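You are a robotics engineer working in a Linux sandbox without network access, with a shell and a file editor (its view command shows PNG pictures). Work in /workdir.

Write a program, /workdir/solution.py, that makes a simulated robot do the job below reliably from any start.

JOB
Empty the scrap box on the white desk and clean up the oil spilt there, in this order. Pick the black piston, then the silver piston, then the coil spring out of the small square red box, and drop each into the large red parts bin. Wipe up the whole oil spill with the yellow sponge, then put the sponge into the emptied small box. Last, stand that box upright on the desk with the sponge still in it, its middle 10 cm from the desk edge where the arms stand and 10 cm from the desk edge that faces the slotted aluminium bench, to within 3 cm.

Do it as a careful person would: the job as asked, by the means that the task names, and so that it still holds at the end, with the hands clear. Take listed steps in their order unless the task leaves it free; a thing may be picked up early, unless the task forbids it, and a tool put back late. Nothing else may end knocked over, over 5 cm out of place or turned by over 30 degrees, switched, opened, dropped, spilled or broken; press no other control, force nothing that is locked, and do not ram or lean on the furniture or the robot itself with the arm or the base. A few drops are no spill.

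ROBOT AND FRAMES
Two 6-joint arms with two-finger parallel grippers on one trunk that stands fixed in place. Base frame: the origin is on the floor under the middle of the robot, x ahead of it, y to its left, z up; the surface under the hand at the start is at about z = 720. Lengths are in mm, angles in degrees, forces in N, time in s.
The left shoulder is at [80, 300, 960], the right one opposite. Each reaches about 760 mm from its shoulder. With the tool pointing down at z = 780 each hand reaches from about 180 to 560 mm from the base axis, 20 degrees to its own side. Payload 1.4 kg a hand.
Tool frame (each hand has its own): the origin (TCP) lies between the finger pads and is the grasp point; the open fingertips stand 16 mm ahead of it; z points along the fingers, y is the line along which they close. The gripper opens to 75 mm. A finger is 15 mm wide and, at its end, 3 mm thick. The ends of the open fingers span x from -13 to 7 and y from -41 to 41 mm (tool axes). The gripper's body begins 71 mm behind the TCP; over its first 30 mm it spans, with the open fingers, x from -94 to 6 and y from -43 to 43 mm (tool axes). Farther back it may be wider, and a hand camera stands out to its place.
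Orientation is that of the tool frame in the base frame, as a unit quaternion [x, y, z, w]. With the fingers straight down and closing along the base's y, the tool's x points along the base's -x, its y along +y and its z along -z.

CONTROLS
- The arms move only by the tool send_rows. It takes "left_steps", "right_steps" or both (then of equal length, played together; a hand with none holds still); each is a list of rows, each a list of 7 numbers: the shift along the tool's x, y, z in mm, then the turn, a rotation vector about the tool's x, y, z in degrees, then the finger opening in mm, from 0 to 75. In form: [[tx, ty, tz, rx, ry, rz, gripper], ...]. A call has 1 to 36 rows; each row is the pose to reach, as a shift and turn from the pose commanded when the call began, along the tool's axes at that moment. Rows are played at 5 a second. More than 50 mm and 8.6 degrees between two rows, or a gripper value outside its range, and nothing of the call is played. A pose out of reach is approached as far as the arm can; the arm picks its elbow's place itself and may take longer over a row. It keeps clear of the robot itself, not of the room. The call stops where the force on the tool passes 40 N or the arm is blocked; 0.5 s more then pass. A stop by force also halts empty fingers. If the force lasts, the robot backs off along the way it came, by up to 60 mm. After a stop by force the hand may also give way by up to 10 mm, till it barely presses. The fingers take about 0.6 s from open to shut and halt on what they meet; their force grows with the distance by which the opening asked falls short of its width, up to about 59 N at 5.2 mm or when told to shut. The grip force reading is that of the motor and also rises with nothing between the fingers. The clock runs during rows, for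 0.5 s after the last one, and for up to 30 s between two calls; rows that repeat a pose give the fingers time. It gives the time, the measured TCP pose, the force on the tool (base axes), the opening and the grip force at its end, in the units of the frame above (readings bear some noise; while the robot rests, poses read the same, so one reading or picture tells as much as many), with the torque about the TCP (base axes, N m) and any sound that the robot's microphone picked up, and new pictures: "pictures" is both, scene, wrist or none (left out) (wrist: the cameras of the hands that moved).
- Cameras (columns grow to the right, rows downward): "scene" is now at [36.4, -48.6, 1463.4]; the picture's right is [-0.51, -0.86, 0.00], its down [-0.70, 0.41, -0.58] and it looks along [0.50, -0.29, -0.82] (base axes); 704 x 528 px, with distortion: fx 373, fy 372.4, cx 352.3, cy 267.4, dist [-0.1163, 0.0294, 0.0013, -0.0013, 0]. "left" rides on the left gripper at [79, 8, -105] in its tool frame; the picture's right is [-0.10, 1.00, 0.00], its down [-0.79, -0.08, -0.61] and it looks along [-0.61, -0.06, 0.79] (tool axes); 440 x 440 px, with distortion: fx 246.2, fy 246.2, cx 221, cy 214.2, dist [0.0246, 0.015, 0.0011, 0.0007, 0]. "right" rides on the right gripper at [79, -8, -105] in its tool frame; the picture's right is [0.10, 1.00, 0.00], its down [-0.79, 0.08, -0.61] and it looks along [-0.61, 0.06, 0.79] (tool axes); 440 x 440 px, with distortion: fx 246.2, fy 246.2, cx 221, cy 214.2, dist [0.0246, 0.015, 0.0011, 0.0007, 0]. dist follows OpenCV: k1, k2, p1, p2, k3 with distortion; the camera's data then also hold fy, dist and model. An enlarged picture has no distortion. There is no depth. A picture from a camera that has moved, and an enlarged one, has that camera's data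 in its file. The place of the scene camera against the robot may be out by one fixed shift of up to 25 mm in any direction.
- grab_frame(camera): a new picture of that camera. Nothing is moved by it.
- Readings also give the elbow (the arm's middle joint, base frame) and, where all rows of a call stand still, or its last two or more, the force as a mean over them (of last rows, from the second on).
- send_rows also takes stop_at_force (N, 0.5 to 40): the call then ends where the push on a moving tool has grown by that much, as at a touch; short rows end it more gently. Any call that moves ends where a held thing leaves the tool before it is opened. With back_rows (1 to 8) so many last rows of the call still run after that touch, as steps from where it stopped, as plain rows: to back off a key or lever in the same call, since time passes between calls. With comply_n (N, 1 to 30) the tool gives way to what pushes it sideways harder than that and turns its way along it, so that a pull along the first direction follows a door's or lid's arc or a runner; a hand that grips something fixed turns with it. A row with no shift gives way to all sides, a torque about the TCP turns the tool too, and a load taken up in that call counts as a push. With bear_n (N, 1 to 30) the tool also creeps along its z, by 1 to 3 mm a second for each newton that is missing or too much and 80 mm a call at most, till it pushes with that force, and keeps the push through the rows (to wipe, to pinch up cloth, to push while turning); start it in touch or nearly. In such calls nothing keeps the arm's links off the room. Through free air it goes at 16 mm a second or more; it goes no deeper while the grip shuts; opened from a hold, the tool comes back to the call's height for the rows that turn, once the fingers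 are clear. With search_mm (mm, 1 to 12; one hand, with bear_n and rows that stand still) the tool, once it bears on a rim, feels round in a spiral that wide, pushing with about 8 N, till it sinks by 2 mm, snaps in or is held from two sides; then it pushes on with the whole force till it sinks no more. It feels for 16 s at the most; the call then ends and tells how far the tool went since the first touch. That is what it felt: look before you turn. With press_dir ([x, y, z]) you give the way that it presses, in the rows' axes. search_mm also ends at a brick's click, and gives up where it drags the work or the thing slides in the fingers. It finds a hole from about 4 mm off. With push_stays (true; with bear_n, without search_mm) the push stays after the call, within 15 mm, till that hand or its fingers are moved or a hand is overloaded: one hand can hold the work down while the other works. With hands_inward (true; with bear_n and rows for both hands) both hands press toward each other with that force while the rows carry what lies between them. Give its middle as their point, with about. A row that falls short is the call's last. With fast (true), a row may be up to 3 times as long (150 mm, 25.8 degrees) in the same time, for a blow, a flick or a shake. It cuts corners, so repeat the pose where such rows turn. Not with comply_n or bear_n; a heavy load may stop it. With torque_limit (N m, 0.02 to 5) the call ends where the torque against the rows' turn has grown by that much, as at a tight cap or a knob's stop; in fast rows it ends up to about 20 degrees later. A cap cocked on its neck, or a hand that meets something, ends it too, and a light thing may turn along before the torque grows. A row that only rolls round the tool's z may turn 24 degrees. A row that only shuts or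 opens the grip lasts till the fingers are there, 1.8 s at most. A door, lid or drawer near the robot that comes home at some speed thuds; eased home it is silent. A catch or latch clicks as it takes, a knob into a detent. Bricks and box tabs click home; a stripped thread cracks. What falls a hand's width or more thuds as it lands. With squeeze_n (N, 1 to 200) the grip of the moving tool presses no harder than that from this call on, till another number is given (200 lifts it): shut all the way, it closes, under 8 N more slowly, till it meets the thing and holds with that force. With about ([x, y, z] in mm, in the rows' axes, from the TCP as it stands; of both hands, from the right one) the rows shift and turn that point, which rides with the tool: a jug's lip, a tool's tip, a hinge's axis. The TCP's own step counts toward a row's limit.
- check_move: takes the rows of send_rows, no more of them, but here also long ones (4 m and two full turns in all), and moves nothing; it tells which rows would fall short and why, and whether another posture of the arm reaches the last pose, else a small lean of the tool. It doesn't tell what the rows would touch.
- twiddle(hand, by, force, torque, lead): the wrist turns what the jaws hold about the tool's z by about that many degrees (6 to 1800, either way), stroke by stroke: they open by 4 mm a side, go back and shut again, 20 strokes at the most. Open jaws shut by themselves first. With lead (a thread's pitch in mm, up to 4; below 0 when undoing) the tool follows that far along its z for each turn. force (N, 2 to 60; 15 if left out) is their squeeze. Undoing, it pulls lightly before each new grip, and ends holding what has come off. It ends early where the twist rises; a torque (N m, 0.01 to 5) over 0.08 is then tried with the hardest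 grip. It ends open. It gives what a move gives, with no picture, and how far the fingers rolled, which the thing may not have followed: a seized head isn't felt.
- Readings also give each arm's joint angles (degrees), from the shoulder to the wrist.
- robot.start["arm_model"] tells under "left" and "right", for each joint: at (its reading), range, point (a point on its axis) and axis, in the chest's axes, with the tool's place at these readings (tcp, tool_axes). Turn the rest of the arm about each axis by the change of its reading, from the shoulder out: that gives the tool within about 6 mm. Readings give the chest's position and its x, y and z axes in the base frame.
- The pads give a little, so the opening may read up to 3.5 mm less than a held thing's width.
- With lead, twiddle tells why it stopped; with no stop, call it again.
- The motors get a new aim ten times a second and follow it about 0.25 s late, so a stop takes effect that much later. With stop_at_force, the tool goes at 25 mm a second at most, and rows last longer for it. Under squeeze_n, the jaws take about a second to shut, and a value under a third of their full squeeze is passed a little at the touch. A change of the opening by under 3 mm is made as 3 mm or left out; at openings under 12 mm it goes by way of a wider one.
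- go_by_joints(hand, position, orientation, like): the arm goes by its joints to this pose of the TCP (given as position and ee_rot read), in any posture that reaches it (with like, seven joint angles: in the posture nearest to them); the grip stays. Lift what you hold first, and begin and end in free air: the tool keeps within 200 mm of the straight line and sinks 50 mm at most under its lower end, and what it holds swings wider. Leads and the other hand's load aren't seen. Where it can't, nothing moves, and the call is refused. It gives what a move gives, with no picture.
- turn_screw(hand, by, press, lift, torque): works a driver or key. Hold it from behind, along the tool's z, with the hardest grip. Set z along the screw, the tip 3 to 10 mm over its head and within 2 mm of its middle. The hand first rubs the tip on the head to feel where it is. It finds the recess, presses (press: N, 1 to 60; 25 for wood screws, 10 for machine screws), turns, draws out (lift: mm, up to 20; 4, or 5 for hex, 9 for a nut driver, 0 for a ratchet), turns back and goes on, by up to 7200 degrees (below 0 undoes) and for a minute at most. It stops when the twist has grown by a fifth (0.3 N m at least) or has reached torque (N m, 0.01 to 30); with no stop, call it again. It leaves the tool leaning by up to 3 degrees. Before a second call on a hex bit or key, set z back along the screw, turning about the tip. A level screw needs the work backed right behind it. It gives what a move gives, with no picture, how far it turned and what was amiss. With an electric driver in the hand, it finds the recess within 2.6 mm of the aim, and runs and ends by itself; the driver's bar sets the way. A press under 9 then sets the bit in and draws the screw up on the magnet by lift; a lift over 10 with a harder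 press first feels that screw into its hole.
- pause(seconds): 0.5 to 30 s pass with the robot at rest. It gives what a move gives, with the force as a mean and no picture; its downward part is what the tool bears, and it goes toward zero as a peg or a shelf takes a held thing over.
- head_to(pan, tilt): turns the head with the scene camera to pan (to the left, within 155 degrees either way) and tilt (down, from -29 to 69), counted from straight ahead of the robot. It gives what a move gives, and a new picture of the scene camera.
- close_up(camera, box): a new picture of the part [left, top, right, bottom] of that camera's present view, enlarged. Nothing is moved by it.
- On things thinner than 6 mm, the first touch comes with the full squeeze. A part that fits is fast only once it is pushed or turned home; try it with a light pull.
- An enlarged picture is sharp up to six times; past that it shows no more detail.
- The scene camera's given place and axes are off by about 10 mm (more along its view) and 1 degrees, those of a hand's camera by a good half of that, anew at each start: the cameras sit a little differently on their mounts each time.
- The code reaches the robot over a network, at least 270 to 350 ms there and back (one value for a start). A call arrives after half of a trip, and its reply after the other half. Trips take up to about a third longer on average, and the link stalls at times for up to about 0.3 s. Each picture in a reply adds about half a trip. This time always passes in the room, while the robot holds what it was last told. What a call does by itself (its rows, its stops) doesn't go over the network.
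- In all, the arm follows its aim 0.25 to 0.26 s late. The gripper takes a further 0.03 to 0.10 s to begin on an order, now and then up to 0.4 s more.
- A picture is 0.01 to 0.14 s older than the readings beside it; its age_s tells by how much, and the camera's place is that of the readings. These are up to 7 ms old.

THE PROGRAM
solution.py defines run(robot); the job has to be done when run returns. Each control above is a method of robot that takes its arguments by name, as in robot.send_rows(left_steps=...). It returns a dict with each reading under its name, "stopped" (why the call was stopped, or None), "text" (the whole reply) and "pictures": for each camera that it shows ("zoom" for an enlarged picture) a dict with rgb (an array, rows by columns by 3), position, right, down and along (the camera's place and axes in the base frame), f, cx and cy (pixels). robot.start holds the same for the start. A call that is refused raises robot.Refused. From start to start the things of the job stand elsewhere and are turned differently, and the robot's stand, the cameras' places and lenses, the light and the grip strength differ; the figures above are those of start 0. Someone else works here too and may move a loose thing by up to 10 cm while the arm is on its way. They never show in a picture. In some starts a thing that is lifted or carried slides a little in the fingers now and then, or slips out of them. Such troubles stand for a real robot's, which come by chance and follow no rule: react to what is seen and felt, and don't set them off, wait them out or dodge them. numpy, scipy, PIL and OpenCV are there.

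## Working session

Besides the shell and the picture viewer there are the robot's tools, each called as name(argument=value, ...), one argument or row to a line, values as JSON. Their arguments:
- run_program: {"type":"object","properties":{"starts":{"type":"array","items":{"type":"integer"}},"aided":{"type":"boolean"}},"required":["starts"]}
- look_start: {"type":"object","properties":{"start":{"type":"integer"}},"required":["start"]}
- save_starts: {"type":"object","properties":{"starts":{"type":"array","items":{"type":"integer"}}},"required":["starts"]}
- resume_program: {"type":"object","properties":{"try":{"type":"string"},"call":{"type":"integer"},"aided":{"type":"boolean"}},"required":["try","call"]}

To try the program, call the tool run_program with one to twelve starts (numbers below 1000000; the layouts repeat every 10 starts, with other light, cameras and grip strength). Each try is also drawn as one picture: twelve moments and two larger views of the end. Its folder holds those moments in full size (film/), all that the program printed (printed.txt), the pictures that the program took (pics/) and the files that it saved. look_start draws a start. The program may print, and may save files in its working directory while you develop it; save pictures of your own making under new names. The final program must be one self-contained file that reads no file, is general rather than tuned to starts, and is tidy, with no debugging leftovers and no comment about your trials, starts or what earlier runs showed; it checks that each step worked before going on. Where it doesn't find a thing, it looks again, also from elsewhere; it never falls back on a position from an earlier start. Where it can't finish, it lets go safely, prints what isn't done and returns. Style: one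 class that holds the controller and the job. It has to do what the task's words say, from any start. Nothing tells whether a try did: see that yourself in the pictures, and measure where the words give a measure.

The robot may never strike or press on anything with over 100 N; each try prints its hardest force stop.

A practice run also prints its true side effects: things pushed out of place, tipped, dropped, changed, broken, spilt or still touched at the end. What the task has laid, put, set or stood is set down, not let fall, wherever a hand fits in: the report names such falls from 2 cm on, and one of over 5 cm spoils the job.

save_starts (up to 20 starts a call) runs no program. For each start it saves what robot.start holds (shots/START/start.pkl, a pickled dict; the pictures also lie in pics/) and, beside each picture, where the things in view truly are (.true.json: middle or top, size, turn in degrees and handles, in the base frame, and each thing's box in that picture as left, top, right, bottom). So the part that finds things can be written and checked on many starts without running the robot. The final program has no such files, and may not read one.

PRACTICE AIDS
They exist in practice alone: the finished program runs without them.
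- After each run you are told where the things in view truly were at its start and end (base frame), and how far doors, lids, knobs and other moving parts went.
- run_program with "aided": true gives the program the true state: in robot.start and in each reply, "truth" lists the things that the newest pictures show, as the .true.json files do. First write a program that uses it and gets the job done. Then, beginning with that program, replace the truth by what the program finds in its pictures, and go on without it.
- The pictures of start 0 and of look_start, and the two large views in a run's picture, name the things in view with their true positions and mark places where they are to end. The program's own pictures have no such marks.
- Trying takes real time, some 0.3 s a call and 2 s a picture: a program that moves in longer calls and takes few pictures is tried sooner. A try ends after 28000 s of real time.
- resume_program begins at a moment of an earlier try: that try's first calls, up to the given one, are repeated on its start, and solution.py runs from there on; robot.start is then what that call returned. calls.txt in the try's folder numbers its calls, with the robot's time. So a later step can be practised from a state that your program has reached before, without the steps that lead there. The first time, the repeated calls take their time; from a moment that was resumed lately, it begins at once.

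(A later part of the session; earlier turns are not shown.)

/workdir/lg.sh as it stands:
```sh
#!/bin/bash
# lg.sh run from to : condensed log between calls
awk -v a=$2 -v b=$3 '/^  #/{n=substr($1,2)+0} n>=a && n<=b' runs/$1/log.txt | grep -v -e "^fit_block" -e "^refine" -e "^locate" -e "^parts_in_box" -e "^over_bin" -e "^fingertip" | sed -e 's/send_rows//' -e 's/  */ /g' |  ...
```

run_program(
  starts=[129,130,131,137,139,140,141,144,147,149],
  aided=true,
)

```text
start 129: the program ran to its end; ended at 396 s after 164 calls; force stops 1, the hardest at 48 N; side effects: none; picture: runs/026_start129/film.png
truly, at the start (base frame, mm): large piston middle [310.0, -360.0, 735.0], turned -41.0 degrees; parts bin middle [635.0, -175.0, 782.0], turned 139.0 degrees; small piston middle [357.0, -358.0, 735.0], turned -42.0 degrees; coil spring middle [332.0, -336.0, 732.0], turned -41.0 degrees; sponge middle [320.0, -220.0, 731.0]; reject box middle [333.0, -359.0, 740.0], turned -41.0 degrees; white desk top [520.0, -200.0, 720.0], turned -180.0 degrees; wide-bore barrel middle [324.0, 564.0, 816.0], turned 116.0 degrees; wide-bore barrel middle [436.0, 564.0, 816.0], turned 42.0 degrees; cap pusher middle [655.0, 367.0, 840.0], slid to 0.0 (shut 0.0, open 74.0); wide-bore barrel middle [324.0, 620.0, 816.0], turned 5.0 degrees; narrow-bore barrel middle [380.0, 620.0, 816.0], turned -32.0 degrees; barrel tray middle [380.0, 620.0, 805.0], turned -180.0 degrees
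truly, at the end (base frame, mm): large piston middle [638.0, -233.0, 735.0], turned -65.0 degrees; parts bin middle [635.0, -175.0, 782.0], turned 139.0 degrees; coil spring middle [629.0, -253.0, 732.0], turned 35.0 degrees; sponge middle [361.0, -112.0, 735.0]; reject box middle [361.0, -115.0, 740.0], turned -41.0 degrees; white desk top [520.0, -200.0, 720.0], turned -180.0 degrees; space bar middle [551.0, -570.0, 744.0], slid to -0.0 (shut 0.0, open 2.0); wide-bore barrel middle [324.0, 564.0, 816.0], turned 116.0 degrees; narrow-bore barrel middle [380.0, 564.0, 816.0], turned 79.0 degrees; laptop middle [569.0, -595.0, 736.0], turned -93.0 degrees; sticky note middle [476.0, -709.0, 744.0], turned -89.0 degrees; wide-bore barrel middle [436.0, 564.0, 816.0], turned 42.0 degrees; escape key middle [654.0, -453.0, 744.0], slid to -0.0 (shut 0.0, open 2.0); cap pusher middle [655.0, 367.0, 840.0], slid to 0.0 (shut 0.0, open 74.0); hex bolt middle [614.0, -238.0, 728.0], turned -78.0 degrees; network cable middle [536.0, -128.0, 727.0]
truly, parts that move: cap pusher slides from 0 (shut) to 74 (open) mm: 0 at the start, 0 to 0 on the way, 0 at the end; space bar slides from 0 (shut) to 2 (open) mm: -0 at the start, -0 to -0 on the way, -0 at the end; escape key slides from 0 (shut) to 2 (open) mm: -0 at the start, -0 to -0 on the way, -0 at the end; enter key slides from 0 (shut) to 2 (open) mm: -0 at the start, -0 to -0 on the way, -0 at the end; laptop lid turns from 0 (shut) to 130 (open) degrees: 112 at the start, 112 to 112 on the way, 112 at the end
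The job is done.

start 130: the program ran to its end; ended at 347 s after 142 calls; force stops 0; side effects: none; picture: runs/026_start130/film.png
truly, at the start (base frame, mm): large piston middle [439.0, -233.0, 735.0], turned 163.0 degrees; parts bin middle [630.0, -118.0, 784.0], turned 93.0 degrees; small piston middle [398.0, -255.0, 735.0], turned 163.0 degrees; coil spring middle [429.0, -265.0, 732.0], turned 163.0 degrees; sponge middle [320.0, -170.0, 731.0]; reject box middle [419.0, -244.0, 740.0], turned 163.0 degrees; white desk top [520.0, -150.0, 720.0], turned -180.0 degrees; cap pusher middle [655.0, 417.0, 840.0], slid to 0.0 (shut 0.0, open 74.0); space bar middle [551.0, -520.0, 744.0], slid to -0.0 (shut 0.0, open 2.0); network cable middle [535.0, -78.0, 727.0]; hex bolt middle [612.0, -143.0, 729.0], turned 102.0 degrees; escape key middle [654.0, -403.0, 744.0], slid to -0.0 (shut 0.0, open 2.0); hex bolt middle [609.0, -93.0, 730.0], turned 169.0 degrees; hex bolt middle [655.0, -141.0, 729.0], turned -32.0 degrees; laptop middle [569.0, -545.0, 736.0], turned -93.0 degrees; hex bolt middle [652.0, -91.0, 730.0], turned 35.0 degrees
truly, at the end (base frame, mm): parts bin middle [630.0, -117.0, 783.0], turned 94.0 degrees; sponge middle [365.0, -72.0, 735.0]; reject box middle [366.0, -72.0, 740.0], turned 141.0 degrees; white desk top [520.0, -150.0, 720.0], turned -180.0 degrees; cap pusher middle [655.0, 417.0, 840.0], slid to 0.0 (shut 0.0, open 74.0); space bar middle [551.0, -520.0, 744.0], slid to -0.0 (shut 0.0, open 2.0); sticky note middle [476.0, -659.0, 744.0], turned -89.0 degrees; laptop middle [569.0, -545.0, 736.0], turned -93.0 degrees; large piston middle [788.0, 268.0, 828.0], turned -180.0 degrees;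 small piston middle [788.0, 242.0, 828.0], turned -180.0 degrees; escape key middle [654.0, -403.0, 744.0], slid to -0.0 (shut 0.0, open 2.0); large piston middle [814.0, 268.0, 828.0], turned -180.0 degrees; enter key middle [585.0, -649.0, 744.0], slid to -0.0 (shut 0.0, open 2.0); small piston middle [814.0, 242.0, 828.0], turned -180.0 degrees; network cable middle [535.0, -78.0, 728.0]
truly, parts that move: cap pusher slides from 0 (shut) to 74 (open) mm: 0 at the start, 0 to 0 on the way, 0 at the end; space bar slides from 0 (shut) to 2 (open) mm: -0 at the start, -0 to -0 on the way, -0 at the end; escape key slides from 0 (shut) to 2 (open) mm: -0 at the start, -0 to -0 on the way, -0 at the end; enter key slides from 0 (shut) to 2 (open) mm: -0 at the start, -0 to -0 on the way, -0 at the end; laptop lid turns from 0 (shut) to 130 (open) degrees: 112 at the start, 112 to 112 on the way, 112 at the end
The job is done.

start 131: the program ran to its end; ended at 340 s after 139 calls; force stops 0; side effects: none; picture: runs/026_start131/film.png
truly, at the start (base frame, mm): large piston middle [332.0, -252.0, 735.0], turned 78.0 degrees; parts bin middle [645.0, -135.0, 782.0], turned 74.0 degrees; small piston middle [307.0, -213.0, 735.0], turned 77.0 degrees; coil spring middle [300.0, -245.0, 732.0], turned 78.0 degrees; sponge middle [320.0, -120.0, 731.0]; reject box middle [320.0, -233.0, 740.0], turned 78.0 degrees; white desk top [520.0, -100.0, 720.0], turned -180.0 degrees; space bar middle [551.0, -470.0, 744.0], slid to -0.0 (shut 0.0, open 2.0); sticky note middle [476.0, -609.0, 744.0], turned -89.0 degrees; cap pusher middle [655.0, 467.0, 840.0], slid to 0.0 (shut 0.0, open 74.0); laptop middle [569.0, -495.0, 736.0], turned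 -93.0 degrees
truly, at the end (base frame, mm): large piston middle [690.0, -145.0, 735.0], turned 125.0 degrees; parts bin middle [645.0, -135.0, 782.0], turned 74.0 degrees; small piston middle [694.0, -124.0, 730.0], turned 87.0 degrees; coil spring middle [656.0, -140.0, 732.0], turned -135.0 degrees; sponge middle [354.0, -12.0, 735.0]; reject box middle [354.0, -11.0, 740.0], turned 73.0 degrees; white desk top [520.0, -100.0, 720.0], turned -180.0 degrees; space bar middle [551.0, -470.0, 744.0], slid to -0.0 (shut 0.0, open 2.0); sticky note middle [476.0, -609.0, 744.0], turned -89.0 degrees; laptop middle [569.0, -495.0, 736.0], turned -93.0 degrees; enter key middle [585.0, -599.0, 744.0], slid to -0.0 (shut 0.0, open 2.0); escape key middle [654.0, -353.0, 744.0], slid to -0.0 (shut 0.0, open 2.0); wide-bore barrel middle [324.0, 664.0, 816.0], turned 116.0 degrees; narrow-bore barrel middle [380.0, 664.0, 816.0], turned 79.0 degrees; cap pusher middle [655.0, 467.0, 840.0], slid to 0.0 (shut 0.0, open 74.0); wide-bore barrel middle [436.0, 664.0, 816.0], turned 42.0 degrees
truly, parts that move: space bar slides from 0 (shut) to 2 (open) mm: -0 at the start, -0 to -0 on the way, -0 at the end; cap pusher slides from 0 (shut) to 74 (open) mm: 0 at the start, 0 to 0 on the way, 0 at the end; enter key slides from 0 (shut) to 2 (open) mm: -0 at the start, -0 to -0 on the way, -0 at the end; escape key slides from 0 (shut) to 2 (open) mm: -0 at the start, -0 to -0 on the way, -0 at the end; laptop lid turns from 0 (shut) to 130 (open) degrees: 112 at the start, 112 to 112 on the way, 112 at the end
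The job is done.

start 137: the program ran to its end; ended at 382 s after 150 calls; force stops 0; side effects: none; picture: runs/026_start137/film.png
truly, at the start (base frame, mm): large piston middle [326.0, -243.0, 735.0], turned 74.0 degrees; parts bin middle [654.0, -112.0, 782.0], turned -8.0 degrees; small piston middle [303.0, -202.0, 735.0], turned 74.0 degrees; coil spring middle [294.0, -234.0, 732.0], turned 74.0 degrees; sponge middle [320.0, -120.0, 731.0]; reject box middle [315.0, -223.0, 740.0], turned 74.0 degrees; white desk top [520.0, -100.0, 720.0], turned -180.0 degrees; space bar middle [551.0, -470.0, 744.0], slid to -0.0 (shut 0.0, open 2.0); escape key middle [654.0, -353.0, 744.0], slid to -0.0 (shut 0.0, open 2.0); laptop middle [569.0, -495.0, 736.0], turned -93.0 degrees; hex bolt middle [669.0, -180.0, 728.0], turned 160.0 degrees; network cable middle [536.0, -28.0, 727.0]; small piston middle [788.0, 292.0, 828.0], turned -180.0 degrees; large piston middle [788.0, 318.0, 828.0], turned -180.0 degrees; laptop lid middle [740.0, -516.0, 865.0], turned to 112.0 degrees (shut 0.0, open 130.0); small piston middle [814.0, 292.0, 828.0], turned -180.0 degrees
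truly, at the end (base frame, mm): parts bin middle [654.0, -112.0, 782.0], turned -8.0 degrees; coil spring middle [704.0, -117.0, 732.0], turned 136.0 degrees; sponge middle [367.0, -13.0, 735.0]; reject box middle [367.0, -15.0, 740.0], turned 75.0 degrees; white desk top [520.0, -100.0, 720.0], turned -180.0 degrees; space bar middle [551.0, -470.0, 744.0], slid to -0.0 (shut 0.0, open 2.0); sticky note middle [476.0, -609.0, 744.0], turned -89.0 degrees; laptop middle [569.0, -495.0, 736.0], turned -93.0 degrees; network cable middle [536.0, -28.0, 727.0]; small piston middle [788.0, 292.0, 828.0], turned -180.0 degrees; large piston middle [788.0, 318.0, 828.0], turned -180.0 degrees; enter key middle [585.0, -599.0, 744.0], slid to -0.0 (shut 0.0, open 2.0); escape key middle [654.0, -353.0, 744.0], slid to -0.0 (shut 0.0, open 2.0); small piston middle [814.0, 292.0, 828.0], turned -180.0 degrees; large piston middle [814.0, 318.0, 828.0], turned -180.0 degrees; small piston middle [840.0, 292.0, 828.0], turned -180.0 degrees
truly, parts that move: space bar slides from 0 (shut) to 2 (open) mm: -0 at the start, -0 to -0 on the way, -0 at the end; escape key slides from 0 (shut) to 2 (open) mm: -0 at the start, -0 to -0 on the way, -0 at the end; laptop lid turns from 0 (shut) to 130 (open) degrees: 112 at the start, 112 to 112 on the way, 112 at the end; enter key slides from 0 (shut) to 2 (open) mm: -0 at the start, -0 to -0 on the way, -0 at the end
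The job is done.

start 139: the program ran to its end; ended at 357 s after 154 calls; force stops 0; side effects: none; picture: runs/026_start139/film.png
truly, at the start (base frame, mm): large piston middle [310.0, -360.0, 735.0], turned -41.0 degrees; parts bin middle [635.0, -175.0, 782.0], turned 139.0 degrees; small piston middle [357.0, -358.0, 735.0], turned -42.0 degrees; coil spring middle [332.0, -336.0, 732.0], turned -41.0 degrees; sponge middle [320.0, -220.0, 731.0]; reject box middle [333.0, -359.0, 740.0], turned -41.0 degrees; white desk top [520.0, -200.0, 720.0], turned -180.0 degrees; cap pusher middle [655.0, 367.0, 840.0], slid to 0.0 (shut 0.0, open 74.0); network cable middle [536.0, -128.0, 727.0]; hex bolt middle [614.0, -238.0, 728.0], turned -78.0 degrees; hex bolt middle [641.0, -206.0, 728.0], turned 148.0 degrees; hex bolt middle [669.0, -174.0, 728.0], turned 14.0 degrees; space bar middle [551.0, -570.0, 744.0], slid to -0.0 (shut 0.0, open 2.0); hex bolt middle [696.0, -143.0, 728.0], turned -120.0 degrees; laptop middle [569.0, -595.0, 736.0], turned -93.0 degrees; large piston middle [788.0, 218.0, 828.0], turned -180.0 degrees
truly, at the end (base frame, mm): parts bin middle [635.0, -175.0, 782.0], turned 139.0 degrees; small piston middle [600.0, -242.0, 730.0], turned 135.0 degrees; sponge middle [364.0, -121.0, 735.0]; reject box middle [363.0, -121.0, 740.0], turned -43.0 degrees; white desk top [520.0, -200.0, 720.0], turned -180.0 degrees; cap pusher middle [655.0, 367.0, 840.0], slid to 0.0 (shut 0.0, open 74.0); barrel tray middle [380.0, 620.0, 805.0], turned -180.0 degrees; space bar middle [551.0, -570.0, 744.0], slid to -0.0 (shut 0.0, open 2.0); laptop middle [569.0, -595.0, 736.0], turned -93.0 degrees; large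 piston middle [788.0, 218.0, 828.0], turned -180.0 degrees; sticky note middle [476.0, -709.0, 744.0], turned -89.0 degrees; small piston middle [788.0, 192.0, 828.0], turned -180.0 degrees; escape key middle [654.0, -453.0, 744.0], slid to -0.0 (shut 0.0, open 2.0); hex bolt middle [615.0, -238.0, 728.0], turned -76.0 degrees; large piston middle [814.0, 218.0, 828.0], turned -180.0 degrees; network cable middle [536.0, -128.0, 727.0]
truly, parts that move: cap pusher slides from 0 (shut) to 74 (open) mm: 0 at the start, 0 to 0 on the way, 0 at the end; space bar slides from 0 (shut) to 2 (open) mm: -0 at the start, -0 to -0 on the way, -0 at the end; escape key slides from 0 (shut) to 2 (open) mm: -0 at the start, -0 to -0 on the way, -0 at the end; enter key slides from 0 (shut) to 2 (open) mm: -0 at the start, -0 to -0 on the way, -0 at the end
The job is done.

start 140: the program ran to its end; ended at 362 s after 145 calls; force stops 0; side effects: none; picture: runs/026_start140/film.png
truly, at the start (base frame, mm): large piston middle [439.0, -233.0, 735.0], turned 163.0 degrees; parts bin middle [630.0, -118.0, 784.0], turned 93.0 degrees; small piston middle [398.0, -255.0, 735.0], turned 163.0 degrees; coil spring middle [429.0, -265.0, 732.0], turned 163.0 degrees; sponge middle [320.0, -170.0, 731.0]; reject box middle [419.0, -244.0, 740.0], turned 163.0 degrees; white desk top [520.0, -150.0, 720.0], turned -180.0 degrees; cap pusher middle [655.0, 417.0, 840.0], slid to 0.0 (shut 0.0, open 74.0); space bar middle [551.0, -520.0, 744.0], slid to -0.0 (shut 0.0, open 2.0); network cable middle [535.0, -78.0, 727.0]; hex bolt middle [612.0, -143.0, 729.0], turned 102.0 degrees; escape key middle [654.0, -403.0, 744.0], slid to -0.0 (shut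 0.0, open 2.0); hex bolt middle [609.0, -93.0, 730.0], turned 169.0 degrees; hex bolt middle [655.0, -141.0, 729.0], turned -32.0 degrees; laptop middle [569.0, -545.0, 736.0], turned -93.0 degrees; hex bolt middle [652.0, -91.0, 730.0], turned 35.0 degrees
truly, at the end (base frame, mm): parts bin middle [631.0, -118.0, 784.0], turned 93.0 degrees; coil spring middle [678.0, -105.0, 733.0], turned 132.0 degrees; sponge middle [365.0, -73.0, 735.0]; reject box middle [364.0, -72.0, 740.0], turned 172.0 degrees; white desk top [520.0, -150.0, 720.0], turned -180.0 degrees; cap pusher middle [655.0, 417.0, 840.0], slid to 0.0 (shut 0.0, open 74.0); space bar middle [551.0, -520.0, 744.0], slid to -0.0 (shut 0.0, open 2.0); sticky note middle [476.0, -659.0, 744.0], turned -89.0 degrees; laptop middle [569.0, -545.0, 736.0], turned -93.0 degrees; large piston middle [788.0, 268.0, 828.0], turned -180.0 degrees; small piston middle [788.0, 242.0, 828.0], turned -180.0 degrees; escape key middle [654.0, -403.0, 744.0], slid to -0.0 (shut 0.0, open 2.0); large piston middle [814.0, 268.0, 828.0], turned -180.0 degrees; enter key middle [585.0, -649.0, 744.0], slid to -0.0 (shut 0.0, open 2.0); small piston middle [814.0, 242.0, 828.0], turned -180.0 degrees; network cable middle [536.0, -77.0, 727.0]
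truly, parts that move: cap pusher slides from 0 (shut) to 74 (open) mm: 0 at the start, 0 to 0 on the way, 0 at the end; space bar slides from 0 (shut) to 2 (open) mm: -0 at the start, -0 to -0 on the way, -0 at the end; escape key slides from 0 (shut) to 2 (open) mm: -0 at the start, -0 to -0 on the way, -0 at the end; enter key slides from 0 (shut) to 2 (open) mm: -0 at the start, -0 to -0 on the way, -0 at the end; laptop lid turns from 0 (shut) to 130 (open) degrees: 112 at the start, 112 to 112 on the way, 112 at the end
The job is done.

start 141: the program ran to its end; ended at 367 s after 147 calls; force stops 0; side effects: none; picture: runs/026_start141/film.png
truly, at the start (base frame, mm): large piston middle [332.0, -252.0, 735.0], turned 78.0 degrees; parts bin middle [645.0, -135.0, 782.0], turned 74.0 degrees; small piston middle [307.0, -213.0, 735.0], turned 77.0 degrees; coil spring middle [300.0, -245.0, 732.0], turned 78.0 degrees; sponge middle [320.0, -120.0, 731.0]; reject box middle [320.0, -233.0, 740.0], turned 78.0 degrees; white desk top [520.0, -100.0, 720.0], turned -180.0 degrees; space bar middle [551.0, -470.0, 744.0], slid to -0.0 (shut 0.0, open 2.0); escape key middle [654.0, -353.0, 744.0], slid to -0.0 (shut 0.0, open 2.0); laptop middle [569.0, -495.0, 736.0], turned -93.0 degrees; hex bolt middle [661.0, -166.0, 728.0], turned -51.0 degrees; network cable middle [536.0, -28.0, 727.0]; hex bolt middle [674.0, -117.0, 728.0], turned 16.0 degrees; hex bolt middle [700.0, -177.0, 728.0], turned 175.0 degrees; enter key middle [585.0, -599.0, 744.0], slid to -0.0 (shut 0.0, open 2.0); small piston middle [788.0, 292.0, 828.0], turned -180.0 degrees
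truly, at the end (base frame, mm): large piston middle [664.0, -85.0, 735.0], turned 121.0 degrees; parts bin middle [645.0, -135.0, 782.0], turned 74.0 degrees; small piston middle [684.0, -166.0, 730.0], turned -117.0 degrees; coil spring middle [703.0, -97.0, 732.0], turned 135.0 degrees; sponge middle [361.0, -15.0, 735.0]; reject box middle [361.0, -12.0, 740.0], turned 72.0 degrees; white desk top [520.0, -100.0, 720.0], turned -180.0 degrees; space bar middle [551.0, -470.0, 744.0], slid to -0.0 (shut 0.0, open 2.0); sticky note middle [476.0, -609.0, 744.0], turned -89.0 degrees; laptop middle [569.0, -495.0, 736.0], turned -93.0 degrees; network cable middle [536.0, -28.0, 727.0]; small piston middle [788.0, 292.0, 828.0], turned -180.0 degrees; large piston middle [788.0, 318.0, 828.0], turned -180.0 degrees; enter key middle [585.0, -599.0, 744.0], slid to -0.0 (shut 0.0, open 2.0); escape key middle [654.0, -353.0, 744.0], slid to -0.0 (shut 0.0, open 2.0); small piston middle [814.0, 292.0, 828.0], turned -180.0 degrees
truly, parts that move: space bar slides from 0 (shut) to 2 (open) mm: -0 at the start, -0 to -0 on the way, -0 at the end; escape key slides from 0 (shut) to 2 (open) mm: -0 at the start, -0 to -0 on the way, -0 at the end; enter key slides from 0 (shut) to 2 (open) mm: -0 at the start, -0 to -0 on the way, -0 at the end; laptop lid turns from 0 (shut) to 130 (open) degrees: 112 at the start, 112 to 112 on the way, 112 at the end
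The job is done.

start 144: the program ran to its end; ended at 340 s after 137 calls; force stops 0; side effects: none; picture: runs/026_start144/film.png
truly, at the start (base frame, mm): large piston middle [348.0, -223.0, 735.0], turned -173.0 degrees; parts bin middle [622.0, -133.0, 784.0], turned -141.0 degrees; small piston middle [319.0, -260.0, 735.0], turned -173.0 degrees; coil spring middle [352.0, -256.0, 732.0], turned -173.0 degrees; sponge middle [320.0, -170.0, 731.0]; reject box middle [334.0, -241.0, 740.0], turned -173.0 degrees; white desk top [520.0, -150.0, 720.0], turned -180.0 degrees; cap pusher middle [655.0, 417.0, 840.0], slid to 0.0 (shut 0.0, open 74.0); space bar middle [551.0, -520.0, 744.0], slid to -0.0 (shut 0.0, open 2.0); network cable middle [536.0, -78.0, 727.0]; escape key middle [654.0, -403.0, 744.0], slid to -0.0 (shut 0.0, open 2.0); wide-bore barrel middle [436.0, 614.0, 816.0], turned 42.0 degrees; hex bolt middle [627.0, -98.0, 730.0], turned 94.0 degrees; hex bolt middle [600.0, -66.0, 731.0], turned -40.0 degrees; hex bolt middle [653.0, -132.0, 730.0], turned -132.0 degrees; laptop middle [569.0, -545.0, 736.0], turned -93.0 degrees
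truly, at the end (base frame, mm): large piston middle [675.0, -101.0, 733.0], turned -103.0 degrees; parts bin middle [622.0, -133.0, 784.0], turned -141.0 degrees; small piston middle [659.0, -111.0, 732.0], turned -65.0 degrees; coil spring middle [649.0, -68.0, 734.0], turned 1.0 degrees; sponge middle [360.0, -69.0, 735.0]; reject box middle [358.0, -67.0, 740.0], turned -171.0 degrees; white desk top [520.0, -150.0, 720.0], turned -180.0 degrees; cap pusher middle [655.0, 417.0, 840.0], slid to 0.0 (shut 0.0, open 74.0); space bar middle [551.0, -520.0, 744.0], slid to -0.0 (shut 0.0, open 2.0); sticky note middle [476.0, -659.0, 744.0], turned -89.0 degrees; laptop middle [569.0, -545.0, 736.0], turned -93.0 degrees; barrel tray middle [380.0, 670.0, 805.0], turned -180.0 degrees; large piston middle [788.0, 268.0, 828.0], turned -180.0 degrees; small piston middle [788.0, 242.0, 828.0], turned -180.0 degrees; escape key middle [654.0, -403.0, 744.0], slid to -0.0 (shut 0.0, open 2.0); large piston middle [814.0, 268.0, 828.0], turned -180.0 degrees
truly, parts that move: cap pusher slides from 0 (shut) to 74 (open) mm: 0 at the start, 0 to 0 on the way, 0 at the end; space bar slides from 0 (shut) to 2 (open) mm: -0 at the start, -0 to -0 on the way, -0 at the end; escape key slides from 0 (shut) to 2 (open) mm: -0 at the start, -0 to -0 on the way, -0 at the end; laptop lid turns from 0 (shut) to 130 (open) degrees: 112 at the start, 112 to 112 on the way, 112 at the end; enter key slides from 0 (shut) to 2 (open) mm: -0 at the start, -0 to -0 on the way, -0 at the end
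The job is done.

start 147: the program ran to its end; ended at 346 s after 137 calls; force stops 0; side effects: none; picture: runs/026_start147/film.png
truly, at the start (base frame, mm): large piston middle [326.0, -243.0, 735.0], turned 74.0 degrees; parts bin middle [654.0, -112.0, 782.0], turned -8.0 degrees; small piston middle [303.0, -202.0, 735.0], turned 74.0 degrees; coil spring middle [294.0, -234.0, 732.0], turned 74.0 degrees; sponge middle [320.0, -120.0, 731.0]; reject box middle [315.0, -223.0, 740.0], turned 74.0 degrees; white desk top [520.0, -100.0, 720.0], turned -180.0 degrees; space bar middle [551.0, -470.0, 744.0], slid to -0.0 (shut 0.0, open 2.0); escape key middle [654.0, -353.0, 744.0], slid to -0.0 (shut 0.0, open 2.0); laptop middle [569.0, -495.0, 736.0], turned -93.0 degrees; hex bolt middle [669.0, -180.0, 728.0], turned 160.0 degrees; network cable middle [536.0, -28.0, 727.0]; sticky note middle [476.0, -609.0, 744.0], turned -89.0 degrees; enter key middle [585.0, -599.0, 744.0], slid to -0.0 (shut 0.0, open 2.0); small piston middle [788.0, 292.0, 828.0], turned -180.0 degrees; large piston middle [788.0, 318.0, 828.0], turned -180.0 degrees
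truly, at the end (base frame, mm): large piston middle [703.0, -84.0, 735.0], turned 143.0 degrees; parts bin middle [654.0, -112.0, 782.0], turned -8.0 degrees; coil spring middle [709.0, -120.0, 732.0], turned 167.0 degrees; sponge middle [365.0, -16.0, 735.0]; reject box middle [365.0, -16.0, 740.0], turned 75.0 degrees; white desk top [520.0, -100.0, 720.0], turned -180.0 degrees; space bar middle [551.0, -470.0, 744.0], slid to -0.0 (shut 0.0, open 2.0); sticky note middle [476.0, -609.0, 744.0], turned -89.0 degrees; laptop middle [569.0, -495.0, 736.0], turned -93.0 degrees; network cable middle [536.0, -28.0, 727.0]; small piston middle [788.0, 292.0, 828.0], turned -180.0 degrees; large piston middle [788.0, 318.0, 828.0], turned -180.0 degrees; enter key middle [585.0, -599.0, 744.0], slid to -0.0 (shut 0.0, open 2.0); escape key middle [654.0, -353.0, 744.0], slid to -0.0 (shut 0.0, open 2.0); small piston middle [814.0, 292.0, 828.0], turned -180.0 degrees; large piston middle [814.0, 318.0, 828.0], turned -180.0 degrees
truly, parts that move: space bar slides from 0 (shut) to 2 (open) mm: -0 at the start, -0 to -0 on the way, -0 at the end; escape key slides from 0 (shut) to 2 (open) mm: -0 at the start, -0 to -0 on the way, -0 at the end; enter key slides from 0 (shut) to 2 (open) mm: -0 at the start, -0 to -0 on the way, -0 at the end; laptop lid turns from 0 (shut) to 130 (open) degrees: 112 at the start, 112 to 112 on the way, 112 at the end
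The job is done.

start 149: the program ran to its end; ended at 366 s after 153 calls; force stops 0; side effects: none; picture: runs/026_start149/film.png
truly, at the start (base frame, mm): large piston middle [310.0, -360.0, 735.0], turned -41.0 degrees; parts bin middle [635.0, -175.0, 782.0], turned 139.0 degrees; small piston middle [357.0, -358.0, 735.0], turned -42.0 degrees; coil spring middle [332.0, -336.0, 732.0], turned -41.0 degrees; sponge middle [320.0, -220.0, 731.0]; reject box middle [333.0, -359.0, 740.0], turned -41.0 degrees; white desk top [520.0, -200.0, 720.0], turned -180.0 degrees; cap pusher middle [655.0, 367.0, 840.0], slid to 0.0 (shut 0.0, open 74.0); network cable middle [536.0, -128.0, 727.0]; narrow-bore barrel middle [380.0, 564.0, 816.0], turned 79.0 degrees; wide-bore barrel middle [436.0, 564.0, 816.0], turned 42.0 degrees; wide-bore barrel middle [324.0, 564.0, 816.0], turned 116.0 degrees; narrow-bore barrel middle [380.0, 620.0, 816.0], turned -32.0 degrees; wide-bore barrel middle [436.0, 620.0, 816.0], turned -69.0 degrees; barrel tray middle [380.0, 620.0, 805.0], turned -180.0 degrees; space bar middle [551.0, -570.0, 744.0], slid to -0.0 (shut 0.0, open 2.0)
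truly, at the end (base frame, mm): large piston middle [666.0, -230.0, 731.0], turned 54.0 degrees; parts bin middle [639.0, -173.0, 782.0], turned 138.0 degrees; coil spring middle [671.0, -214.0, 732.0], turned 177.0 degrees; sponge middle [367.0, -123.0, 735.0]; reject box middle [368.0, -122.0, 740.0], turned -44.0 degrees; white desk top [520.0, -200.0, 720.0], turned -180.0 degrees; cap pusher middle [655.0, 367.0, 840.0], slid to 0.0 (shut 0.0, open 74.0); narrow-bore barrel middle [380.0, 564.0, 816.0], turned 79.0 degrees; wide-bore barrel middle [436.0, 564.0, 816.0], turned 42.0 degrees; wide-bore barrel middle [324.0, 564.0, 816.0], turned 116.0 degrees; narrow-bore barrel middle [380.0, 620.0, 816.0], turned -32.0 degrees; wide-bore barrel middle [436.0, 620.0, 816.0], turned -69.0 degrees; barrel tray middle [380.0, 620.0, 805.0], turned -180.0 degrees; space bar middle [551.0, -570.0, 744.0], slid to -0.0 (shut 0.0, open 2.0); laptop middle [569.0, -595.0, 736.0], turned -93.0 degrees; large piston middle [788.0, 218.0, 828.0], turned -180.0 degrees
truly, parts that move: cap pusher slides from 0 (shut) to 74 (open) mm: 0 at the start, 0 to 0 on the way, 0 at the end; space bar slides from 0 (shut) to 2 (open) mm: -0 at the start, -0 to -0 on the way, -0 at the end; escape key slides from 0 (shut) to 2 (open) mm: -0 at the start, -0 to -0 on the way, -0 at the end; enter key slides from 0 (shut) to 2 (open) mm: -0 at the start, -0 to -0 on the way, -0 at the end
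The job is done.
```

```bash
cd /workdir && python3 summ.py runs/026_start*; grep -n -B14 -A12 "STOPPED.*force\|STOPPED.*block" runs/026_start129/log.txt | grep -v "match_part\|fit_block\|refine_box\|locate_box" | cut -c1-260 | head -50; grep -B6 -A3 "TRUTH parts bin" runs/026_start149/log.txt | cut -c1-200 | tail -32
```

```text
026_start129 164 P D - P D - P D - STOP#98:left S STOP#111:the force on the tool  W sits L B down B down
026_start130 142 P D - P D - P D - STOP#95:left S MOVED#109:box[20.  1.  0.] W sits L B down
026_start131 139 P D - P D - P D - S W sits L B down
026_start137 150 P D - P D - P D - STOP#103:left S W sits L B down
026_start139 154 P D - P D - P D - STOP#100:left S W sits L B down
026_start140 145 P D - P D - P D - STOP#94:left S W sits L B down
026_start141 147 P D - P D - P D - S W sits L B down
026_start144 137 P D - P D - P D - S MOVED#104:box[ 1. -4.  0.] W sits L B down
026_start147 137 P D - P D - P D - STOP#92:left S STOP#100:left W sits L B down
026_start149 153 P D - P D - P D - STOP#98:left S MOVED#117:parts bin[4. 2. 0.] W sits L B down
444-   INHAND sponge [-1.6 -3.2 12.7]
445- move to [ 355.4 -235.2  736.   -23.8   19.5   -0.3] err [13.3  8.5  7.6  0.1  1.7  2.6] True
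446-  #108 send_rows[21] t=260.2 p=[415.3, -94.9, 755.9] F=[0.3, 0.3, -2.3] w=18.1/7.6 
447-   TRUTH sponge [ 421. -108.  740.    0.    0.] 
448-   INHAND sponge [-3.1 -9.3 19. ]
449- move to [418.4 -92.5 761.  -23.8  19.5  -0.3] err [-3.1 -2.4 -3.4  0.1 -0.  -1.2] True
450-  #109 send_rows[14] t=263.9 p=[376.6, -245.1, 757.8] F=[3.3, 1.1, -1.8] w=18.1/7.3 
451-   TRUTH sponge [ 380. -251.  743.    0.    0.] 
452-   INHAND sponge [ 0.8 -3.9 15.8]
453- move to [ 379.1 -245.7  761.   -23.8   19.5   -0.3] err [-2.5  0.6 -1.5  0.1 -0.6 -0.5] True
454-  #110 send_rows[21] t=268.9 p=[403.2, -168.9, 740.3] F=[-7.1, -9.3, 10.7] w=17.4/2.8 
455-   TRUTH sponge [ 406. -187.  732.    0.    0.] 
456-   INHAND sponge [ -4.4 -12.4  15.2]
457- move to [ 442.2 -103.   736.   -23.8   19.5   -0.3] err [-39.  -65.9   6.    1.9  -2.5 -17. ] False
458:STOPPED 'stopped in row 9 (right hand): the force on the tool passed its limit at 48 N (the readings are from after the stop); the commanded pose is now the measured one'
459-  #111 send_rows[15] t=271.4 p=[394.3, -185.8, 742.3] F=[-1.6, -1.0, 5.9] w=18.1/7.9 ['stops so far: 1, the hardest at 48 N', 'stopped in row 9 (right hand): the force on the tool passed its limit at 48 N (the readings are from after the stop); the command
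460-   TRUTH sponge [ 398. -194.  731.    0.    0.] 
461-   INHAND sponge [-2.  -6.6 12.7]
462- move to [ 379.1 -245.7  761.   -23.8   19.5   -0.3] err [ 15.2  59.9 -17.    0.8  -1.8   2.7] False
463-  #112 send_rows[8] t=273.9 p=[401.8, -182.9, 754.0] F=[1.0, 0.2, -3.3] w=18.1/7.1 ['stops so far: 1, the hardest at 48 N']
464-   TRUTH sponge [ 406. -191.  738.    0.    0.] 
465-   INHAND sponge [-0.3 -6.9 17.1]
466- move to [ 394.3 -185.8  761.   -23.1   17.7    2.5] err [ 7.5  2.9 -5.3 -0.5  1.4  1.5] True
467-  #113 send_rows[7] t=276.1 p=[393.7, -186.2, 757.5] F=[0.4, -0.4, -2.5] w=18.1/7.1 ['stops so far: 1, the hardest at 48 N']
468-   TRUTH sponge [ 397. -194.  742.    0.    0.] 
469-   INHAND sponge [ 0.  -6.6 16.4]
470- move to [ 394.3 -185.8  761.   -23.1   17.7    2.5] err [-0.6 -0.4 -1.8  0.1 -0.3 -0.1] True
   TRUTH large piston [ 310. -360.  735.    0.    0.] -41.0
   TRUTH parts bin [ 635. -175.  782.  139.    0.] 139.0
   TRUTH small piston [ 357. -358.  735.    0.    0.] -42.0
   TRUTH coil spring [ 332. -336.  732.    0.    0.] -41.0
   TRUTH sponge [ 320. -220.  731.    0.    0.] 
--
   TRUTH small piston [ 604. -230.  735.    0.   67.] -16.0
   TRUTH sponge [ 434. -227.  731.    0.    0.] 
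   INHAND sponge [-0.4 -2.3 12.7]
 move to [ 416.1 -227.   736.7  -23.8   19.9   -0.1] err [13.2  4.1  7.4 -0.1  2.1  1.8] True
  #117 send_rows[18] t=286.8 p=[460.6, -121.8, 751.4] F=[1.5, 0.3, -3.4] w=17.9/7.3 
   TRUTH large piston [ 666. -230.  731.    0.  109.] 54.0
   TRUTH parts bin [ 639. -173.  782.  138.    0.] 138.0
   TRUTH small piston [ 596. -215.  730.    0.  102.] 90.0
   TRUTH coil spring [ 671. -214.  732.    0.    0.] 177.0
   TRUTH sponge [ 465. -133.  736.    0.    0.] 
```

```bash
cd /workdir && bash lg.sh 026_start129 92 122 170 | grep -v "^ TRUTH"; bash lg.sh 026_start130 104 111 170
```

```text
 #92 [7] t=215.3 p=[317.2, -209.9, 802.2] F=[1.6, -0.3, -2.2] w=52.4/0.0 
 move to [ 315.3 -211.7 802.6 3. 20. 0. ] err [ 1.9 1.8 1.3 -0.4 0.1 0.3] True
 #93 [7] t=217.6 p=[317.1, -211.5, 801.9] F=[2.4, 1.4, -0.8] w=52.4/0.1 
 move to [ 315.3 -211.7 802.6 3. 20. 0. ] err [ 1.8 0.2 1. -0.1 0.4 0. ] True
 #94 close_up right [135, 11, 340, 217]
sight_sponge() -> [ 320.6 -210.7 723.2 3. ]
 #95 [9] t=221.0 p=[314.9, -210.2, 766.3] F=[0.8, -0.2, 1.9] w=52.4/0.1 
 move to [ 315.4 -211. 769. 3. 20. 0. ] err [-0.5 0.8 -1. 0.1 -0.3 -0. ] True
 #96 close_up right [117, 34, 354, 271]
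sight_sponge() -> [ 320.8 -210.8 722.3 3.2]
home_in([ 318.2 -220.2 743.8 1.9 20. 0. ], [ 323.3 -220. 720. 1.9], fn, ([ 0. 0. 55. 0. 0. 0.], [ 0. 0. 22. 0. 0. 0.])) -> [ 315.6 -211.1 746.1 3.2 20. 0. ]
 #97 [9] t=224.4 p=[314.7, -212.3, 743.6] F=[-0.8, 0.5, 2.0] w=52.4/0.0 
 move to [ 315.6 -211.1 746.1 3.2 20. 0. ] err [-0.9 -1.2 -0.8 0.2 -0.5 -0.3] True
STOPPED 'stopped in row 2 (right hand): the held thing left the tool; the commanded pose is now the measured one'
 #98 [2] t=226.1 p=[315.0, -212.5, 743.4] F=[-1.7, 0.1, 2.3] w=18.1/8.3 ['stopped in row 2 (right hand): the held thing left the tool; the commanded pose is now the measu
 #99 [2] t=227.3 p=[315.1, -212.4, 743.6] F=[0.3, -0.2, 0.9] w=18.1/7.4 
take_hold(sponge, [ 320.8 -210.8 722.3 3.2], <(24, 3)>) -> True
 #100 [8] t=229.7 p=[315.6, -212.9, 761.2] F=[0.2, 0.7, -2.9] w=18.1/7.3 
 INHAND sponge [ 2.6 -5.8 15.7]
 move to [ 315.1 -212.4 763.3 3.4 19.9 -0.2] err [ 0.5 -0.5 -0.4 -0. 0.2 -0. ] True
 #101 close_up right [146, 100, 329, 283]
sponge_in_hand() -> <(440, 440)>
pick_sponge() -> True
plan_strokes() -> ((<(2, 6)>, <(2, 6)>, <(2, 6)>, <(2, 6)>), [])
 #102 [13] t=235.2 p=[393.0, -83.5, 760.0] F=[-2.8, -2.3, 1.1] w=18.1/7.3 
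 INHAND sponge [ -5.2 -10.3 18.7]
 move to [393.9 -83.7 761. -23.8 19.5 -0.3] err [-0.9 0.2 0.7 0. -0.5 -0.3] True
 #103 [21] t=240.3 p=[348.5, -210.6, 741.6] F=[1.9, 3.0, 1.1] w=18.1/7.8 
 INHAND sponge [-2.3 -4.2 12.7]
 move to [ 333.3 -221. 736. -23.8 19.5 -0.3] err [15.2 10.4 7.3 0. 2. 3. ] True
 #104 [20] t=245.2 p=[388.8, -90.6, 754.0] F=[1.3, -0.9, -2.2] w=18.1/7.7 
 INHAND sponge [ -4.4 -10.1 18.7]
 move to [393.9 -83.7 761. -23.8 19.5 -0.3] err [-5.1 -6.9 -5.3 -0.1 -0.3 -2. ] True
 #105 [7] t=247.4 p=[385.9, -91.2, 755.3] F=[0.4, 0.0, -2.4] w=18.1/7.8 
 INHAND sponge [ -4.5 -10.3 19.1]
 move to [388.8 -90.6 761. -23.9 19.2 -2.3] err [-2.9 -0.6 -4. 0.1 -0.5 -0.5] True
 #106 [8] t=249.9 p=[418.9, -93.0, 758.9] F=[-3.3, -1.9, 1.5] w=18.1/7.4 
 INHAND sponge [-2.6 -8.9 17.5]
 move to [418.4 -92.5 761. -23.8 19.5 -0.3] err [ 0.5 -0.5 -0.4 0. 0.1 -0.1] True
 #107 [22] t=255.1 p=[368.7, -226.7, 741.9] F=[3.3, 2.8, 1.7] w=18.1/7.9 
 INHAND sponge [-1.6 -3.2 12.7]
 move to [ 355.4 -235.2 736. -23.8 19.5 -0.3] err [13.3 8.5 7.6 0.1 1.7 2.6] True
 #108 [21] t=260.2 p=[415.3, -94.9, 755.9] F=[0.3, 0.3, -2.3] w=18.1/7.6 
 INHAND sponge [-3.1 -9.3 19. ]
 move to [418.4 -92.5 761. -23.8 19.5 -0.3] err [-3.1 -2.4 -3.4 0.1 -0. -1.2] True
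 #109 [14] t=263.9 p=[376.6, -245.1, 757.8] F=[3.3, 1.1, -1.8] w=18.1/7.3 
 INHAND sponge [ 0.8 -3.9 15.8]
 move to [ 379.1 -245.7 761. -23.8 19.5 -0.3] err [-2.5 0.6 -1.5 0.1 -0.6 -0.5] True
 #110 [21] t=268.9 p=[403.2, -168.9, 740.3] F=[-7.1, -9.3, 10.7] w=17.4/2.8 
 INHAND sponge [ -4.4 -12.4 15.2]
 move to [ 442.2 -103. 736. -23.8 19.5 -0.3] err [-39. -65.9 6. 1.9 -2.5 -17. ] False
STOPPED 'stopped in row 9 (right hand): the force on the tool passed its limit at 48 N (the readings are from after the stop); the commanded pose is now the measured one'
 #111 [15] t=271.4 p=[394.3, -185.8, 742.3] F=[-1.6, -1.0, 5.9] w=18.1/7.9 ['stops so far: 1, the hardest at 48 N', 'stopped in row 9 (right hand): the force on the tool 
 INHAND sponge [-2. -6.6 12.7]
 move to [ 379.1 -245.7 761. -23.8 19.5 -0.3] err [ 15.2 59.9 -17. 0.8 -1.8 2.7] False
 #112 [8] t=273.9 p=[401.8, -182.9, 754.0] F=[1.0, 0.2, -3.3] w=18.1/7.1 ['stops so far: 1, the hardest at 48 N']
 INHAND sponge [-0.3 -6.9 17.1]
 move to [ 394.3 -185.8 761. -23.1 17.7 2.5] err [ 7.5 2.9 -5.3 -0.5 1.4 1.5] True
 #113 [7] t=276.1 p=[393.7, -186.2, 757.5] F=[0.4, -0.4, -2.5] w=18.1/7.1 ['stops so far: 1, the hardest at 48 N']
 INHAND sponge [ 0. -6.6 16.4]
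 move to [ 394.3 -185.8 761. -23.1 17.7 2.5] err [-0.6 -0.4 -1.8 0.1 -0.3 -0.1] True
 #114 [13] t=279.9 p=[464.2, -115.1, 761.0] F=[-3.8, -2.8, 0.5] w=18.1/6.9 ['stops so far: 1, the hardest at 48 N']
 INHAND sponge [-3.3 -8.7 17.7]
 move to [ 464.9 -115.7 761. -23.8 19.5 -0.3] err [-0.7 0.6 1.7 -0.1 -0.4 0.5] True
 #115 [19] t=284.5 p=[426.9, -220.4, 742.1] F=[2.7, 1.7, 1.3] w=18.1/7.7 ['stops so far: 1, the hardest at 48 N']
 INHAND sponge [-1.1 -2.7 12.7]
 move to [ 414. -230.9 736. -23.8 19.5 -0.3] err [12.9 10.5 7.8 0.2 1.9 2.9] True
 #116 [18] t=289.0 p=[462.0, -116.6, 755.7] F=[2.3, 1.4, -1.8] w=18.1/8.0 ['stops so far: 1, the hardest at 48 N']
 INHAND sponge [-2.4 -9. 18.4]
 move to [ 464.9 -115.7 761. -23.8 19.5 -0.3] err [-2.9 -0.9 -3.6 0.1 -0.4 -1. ] True
wipe() -> None
free_spots() -> <(5, 2)>
plan_set_down(<(5, 2)>, [ 380. -480.]) -> [ 360.2 -515.3 743. -20.2 19.5 -0.3]
 #117 [29] t=296.2 p=[357.4, -513.6, 764.9] F=[-2.2, 2.9, 0.2] w=18.1/7.7 ['stops so far: 1, the hardest at 48 N']
 INHAND sponge [ 2. 10.9 15.2]
 move to [ 360.2 -515.3 768. -20.2 19.5 -0.3] err [-2.8 1.7 -1.4 0.2 -0.8 -0.4] True
 #118 close_up scene [153, 127, 581, 448]
survey() -> <view>
 #119 close_up scene [290, 247, 417, 343]
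look_for_oil() -> 0.00
wipe_up() -> None
 #120 close_up right [146, 100, 329, 283]
sponge_in_hand() -> <(440, 440)>
sponge_sits_well() -> True
rim() -> <(208, 3)>
 #121 [16] t=302.8 p=[330.5, -355.1, 791.8] F=[-1.2, -1.2, 1.0] w=18.1/7.3 ['stops so far: 1, the hardest at 48 N']
 INHAND sponge [ 2.6 1.4 14. ]
 move to [ 331.4 -355.6 795. -43.2 19.5 -0.3] err [-0.9 0.5 -1.5 -0.1 -0.3 0. ] True
 #122 close_up right [133, 41, 340, 247]
see_box True [ 336.5 -360. 720. 48. ] rise -1.4 slant [1.4 3.6 0. ]
 #104 [18] t=253.8 p=[328.6, -135.7, 760.8] F=[0.1, -0.9, -2.5] w=17.8/7.1 
 TRUTH sponge [ 333. -150. 748. 0. 0.] 
 INHAND sponge [-8.9 -3.3 17.2]
 move to [ 327.8 -135.3 761.3 -61.4 19.8 -0.1] err [ 0.8 -0.4 -2.5 -0.2 0. -0.2] True
 #105 [8] t=256.3 p=[335.5, -158.8, 762.7] F=[2.3, 2.6, -1.3] w=17.8/7.2 
 TRUTH sponge [ 338. -171. 750. 0. 0.] 
 INHAND sponge [-6.4 -4.1 16.1]
 move to [ 335.6 -158.9 761.3 -61.4 19.8 -0.1] err [-0.1 0.1 -0.6 0.1 0. -0. ] True
 #106 [18] t=260.7 p=[435.4, -104.2, 741.9] F=[-3.4, -3.4, 3.6] w=17.8/7.8 
 TRUTH sponge [ 438. -116. 732. 0. 0.] 
 INHAND sponge [-7.1 -3.7 13.4]
 move to [ 438.4 -103. 736.3 -61.4 19.8 -0.1] err [-3. -1.2 3.6 0.4 -0.1 -0.5] True
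 #107 [18] t=265.1 p=[336.3, -157.2, 761.2] F=[0.9, 0.2, -3.2] w=17.8/7.2 
 TRUTH sponge [ 340. -170. 748. 0. 0.] 
 INHAND sponge [-7.2 -3.3 17. ]
 move to [ 335.6 -158.9 761.3 -61.4 19.8 -0.1] err [ 0.7 1.7 -2.1 -0.5 0. 0.5] True
 #108 [8] t=267.7 p=[347.1, -179.9, 761.9] F=[3.3, 2.5, -1.6] w=17.8/7.5 
 TRUTH sponge [ 350. -191. 749. 0. 0.] 
 INHAND sponge [-5.6 -3.2 16. ]
 move to [ 347.3 -180.4 761.3 -61.4 19.8 -0.1] err [-0.2 0.5 -1.4 -0.3 -0. 0.2] True
 #109 [17] t=271.9 p=[438.8, -131.5, 741.8] F=[-2.9, -2.3, 3.4] w=17.8/7.8 
 TRUTH sponge [ 442. -145. 732. 0. 0.] 
 TRUTH reject box [ 439. -243. 740. 145. 0.] 145.0
 INHAND sponge [-8.8 -3.9 14. ]
 move to [ 439.5 -130.2 736.3 -61.4 19.8 -0.1] err [-0.7 -1.3 3.5 -0. 0. -0.5] True
 #110 [17] t=276.4 p=[347.8, -180.9, 761.9] F=[0.7, 0.0, -2.3] w=17.8/7.1 
 TRUTH sponge [ 350. -192. 749. 0. 0.] 
 INHAND sponge [-5.3 -3.8 15.9]
 move to [ 347.3 -180.4 761.3 -61.4 19.8 -0.1] err [ 0.5 -0.5 -1.4 -0. 0.1 -0.1] True
wipe() -> None
free_spots() -> <(29, 2)>
plan_set_down(<(29, 2)>, [ 380. -480.]) -> [ 357.7 -478.3 743.3 -61.3 19.8 -0.1]
 #111 [23] t=282.3 p=[356.5, -477.6, 768.3] F=[-1.7, 1.6, 1.6] w=17.8/7.1 
 TRUTH sponge [ 363. -473. 754. 0. 0.] 
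 INHAND sponge [ 6.2 7.5 13.2]
 move to [ 357.7 -478.3 768.3 -61.3 19.8 -0.1] err [-1.2 0.7 -2. -0. -0.3 -0.2] True
```

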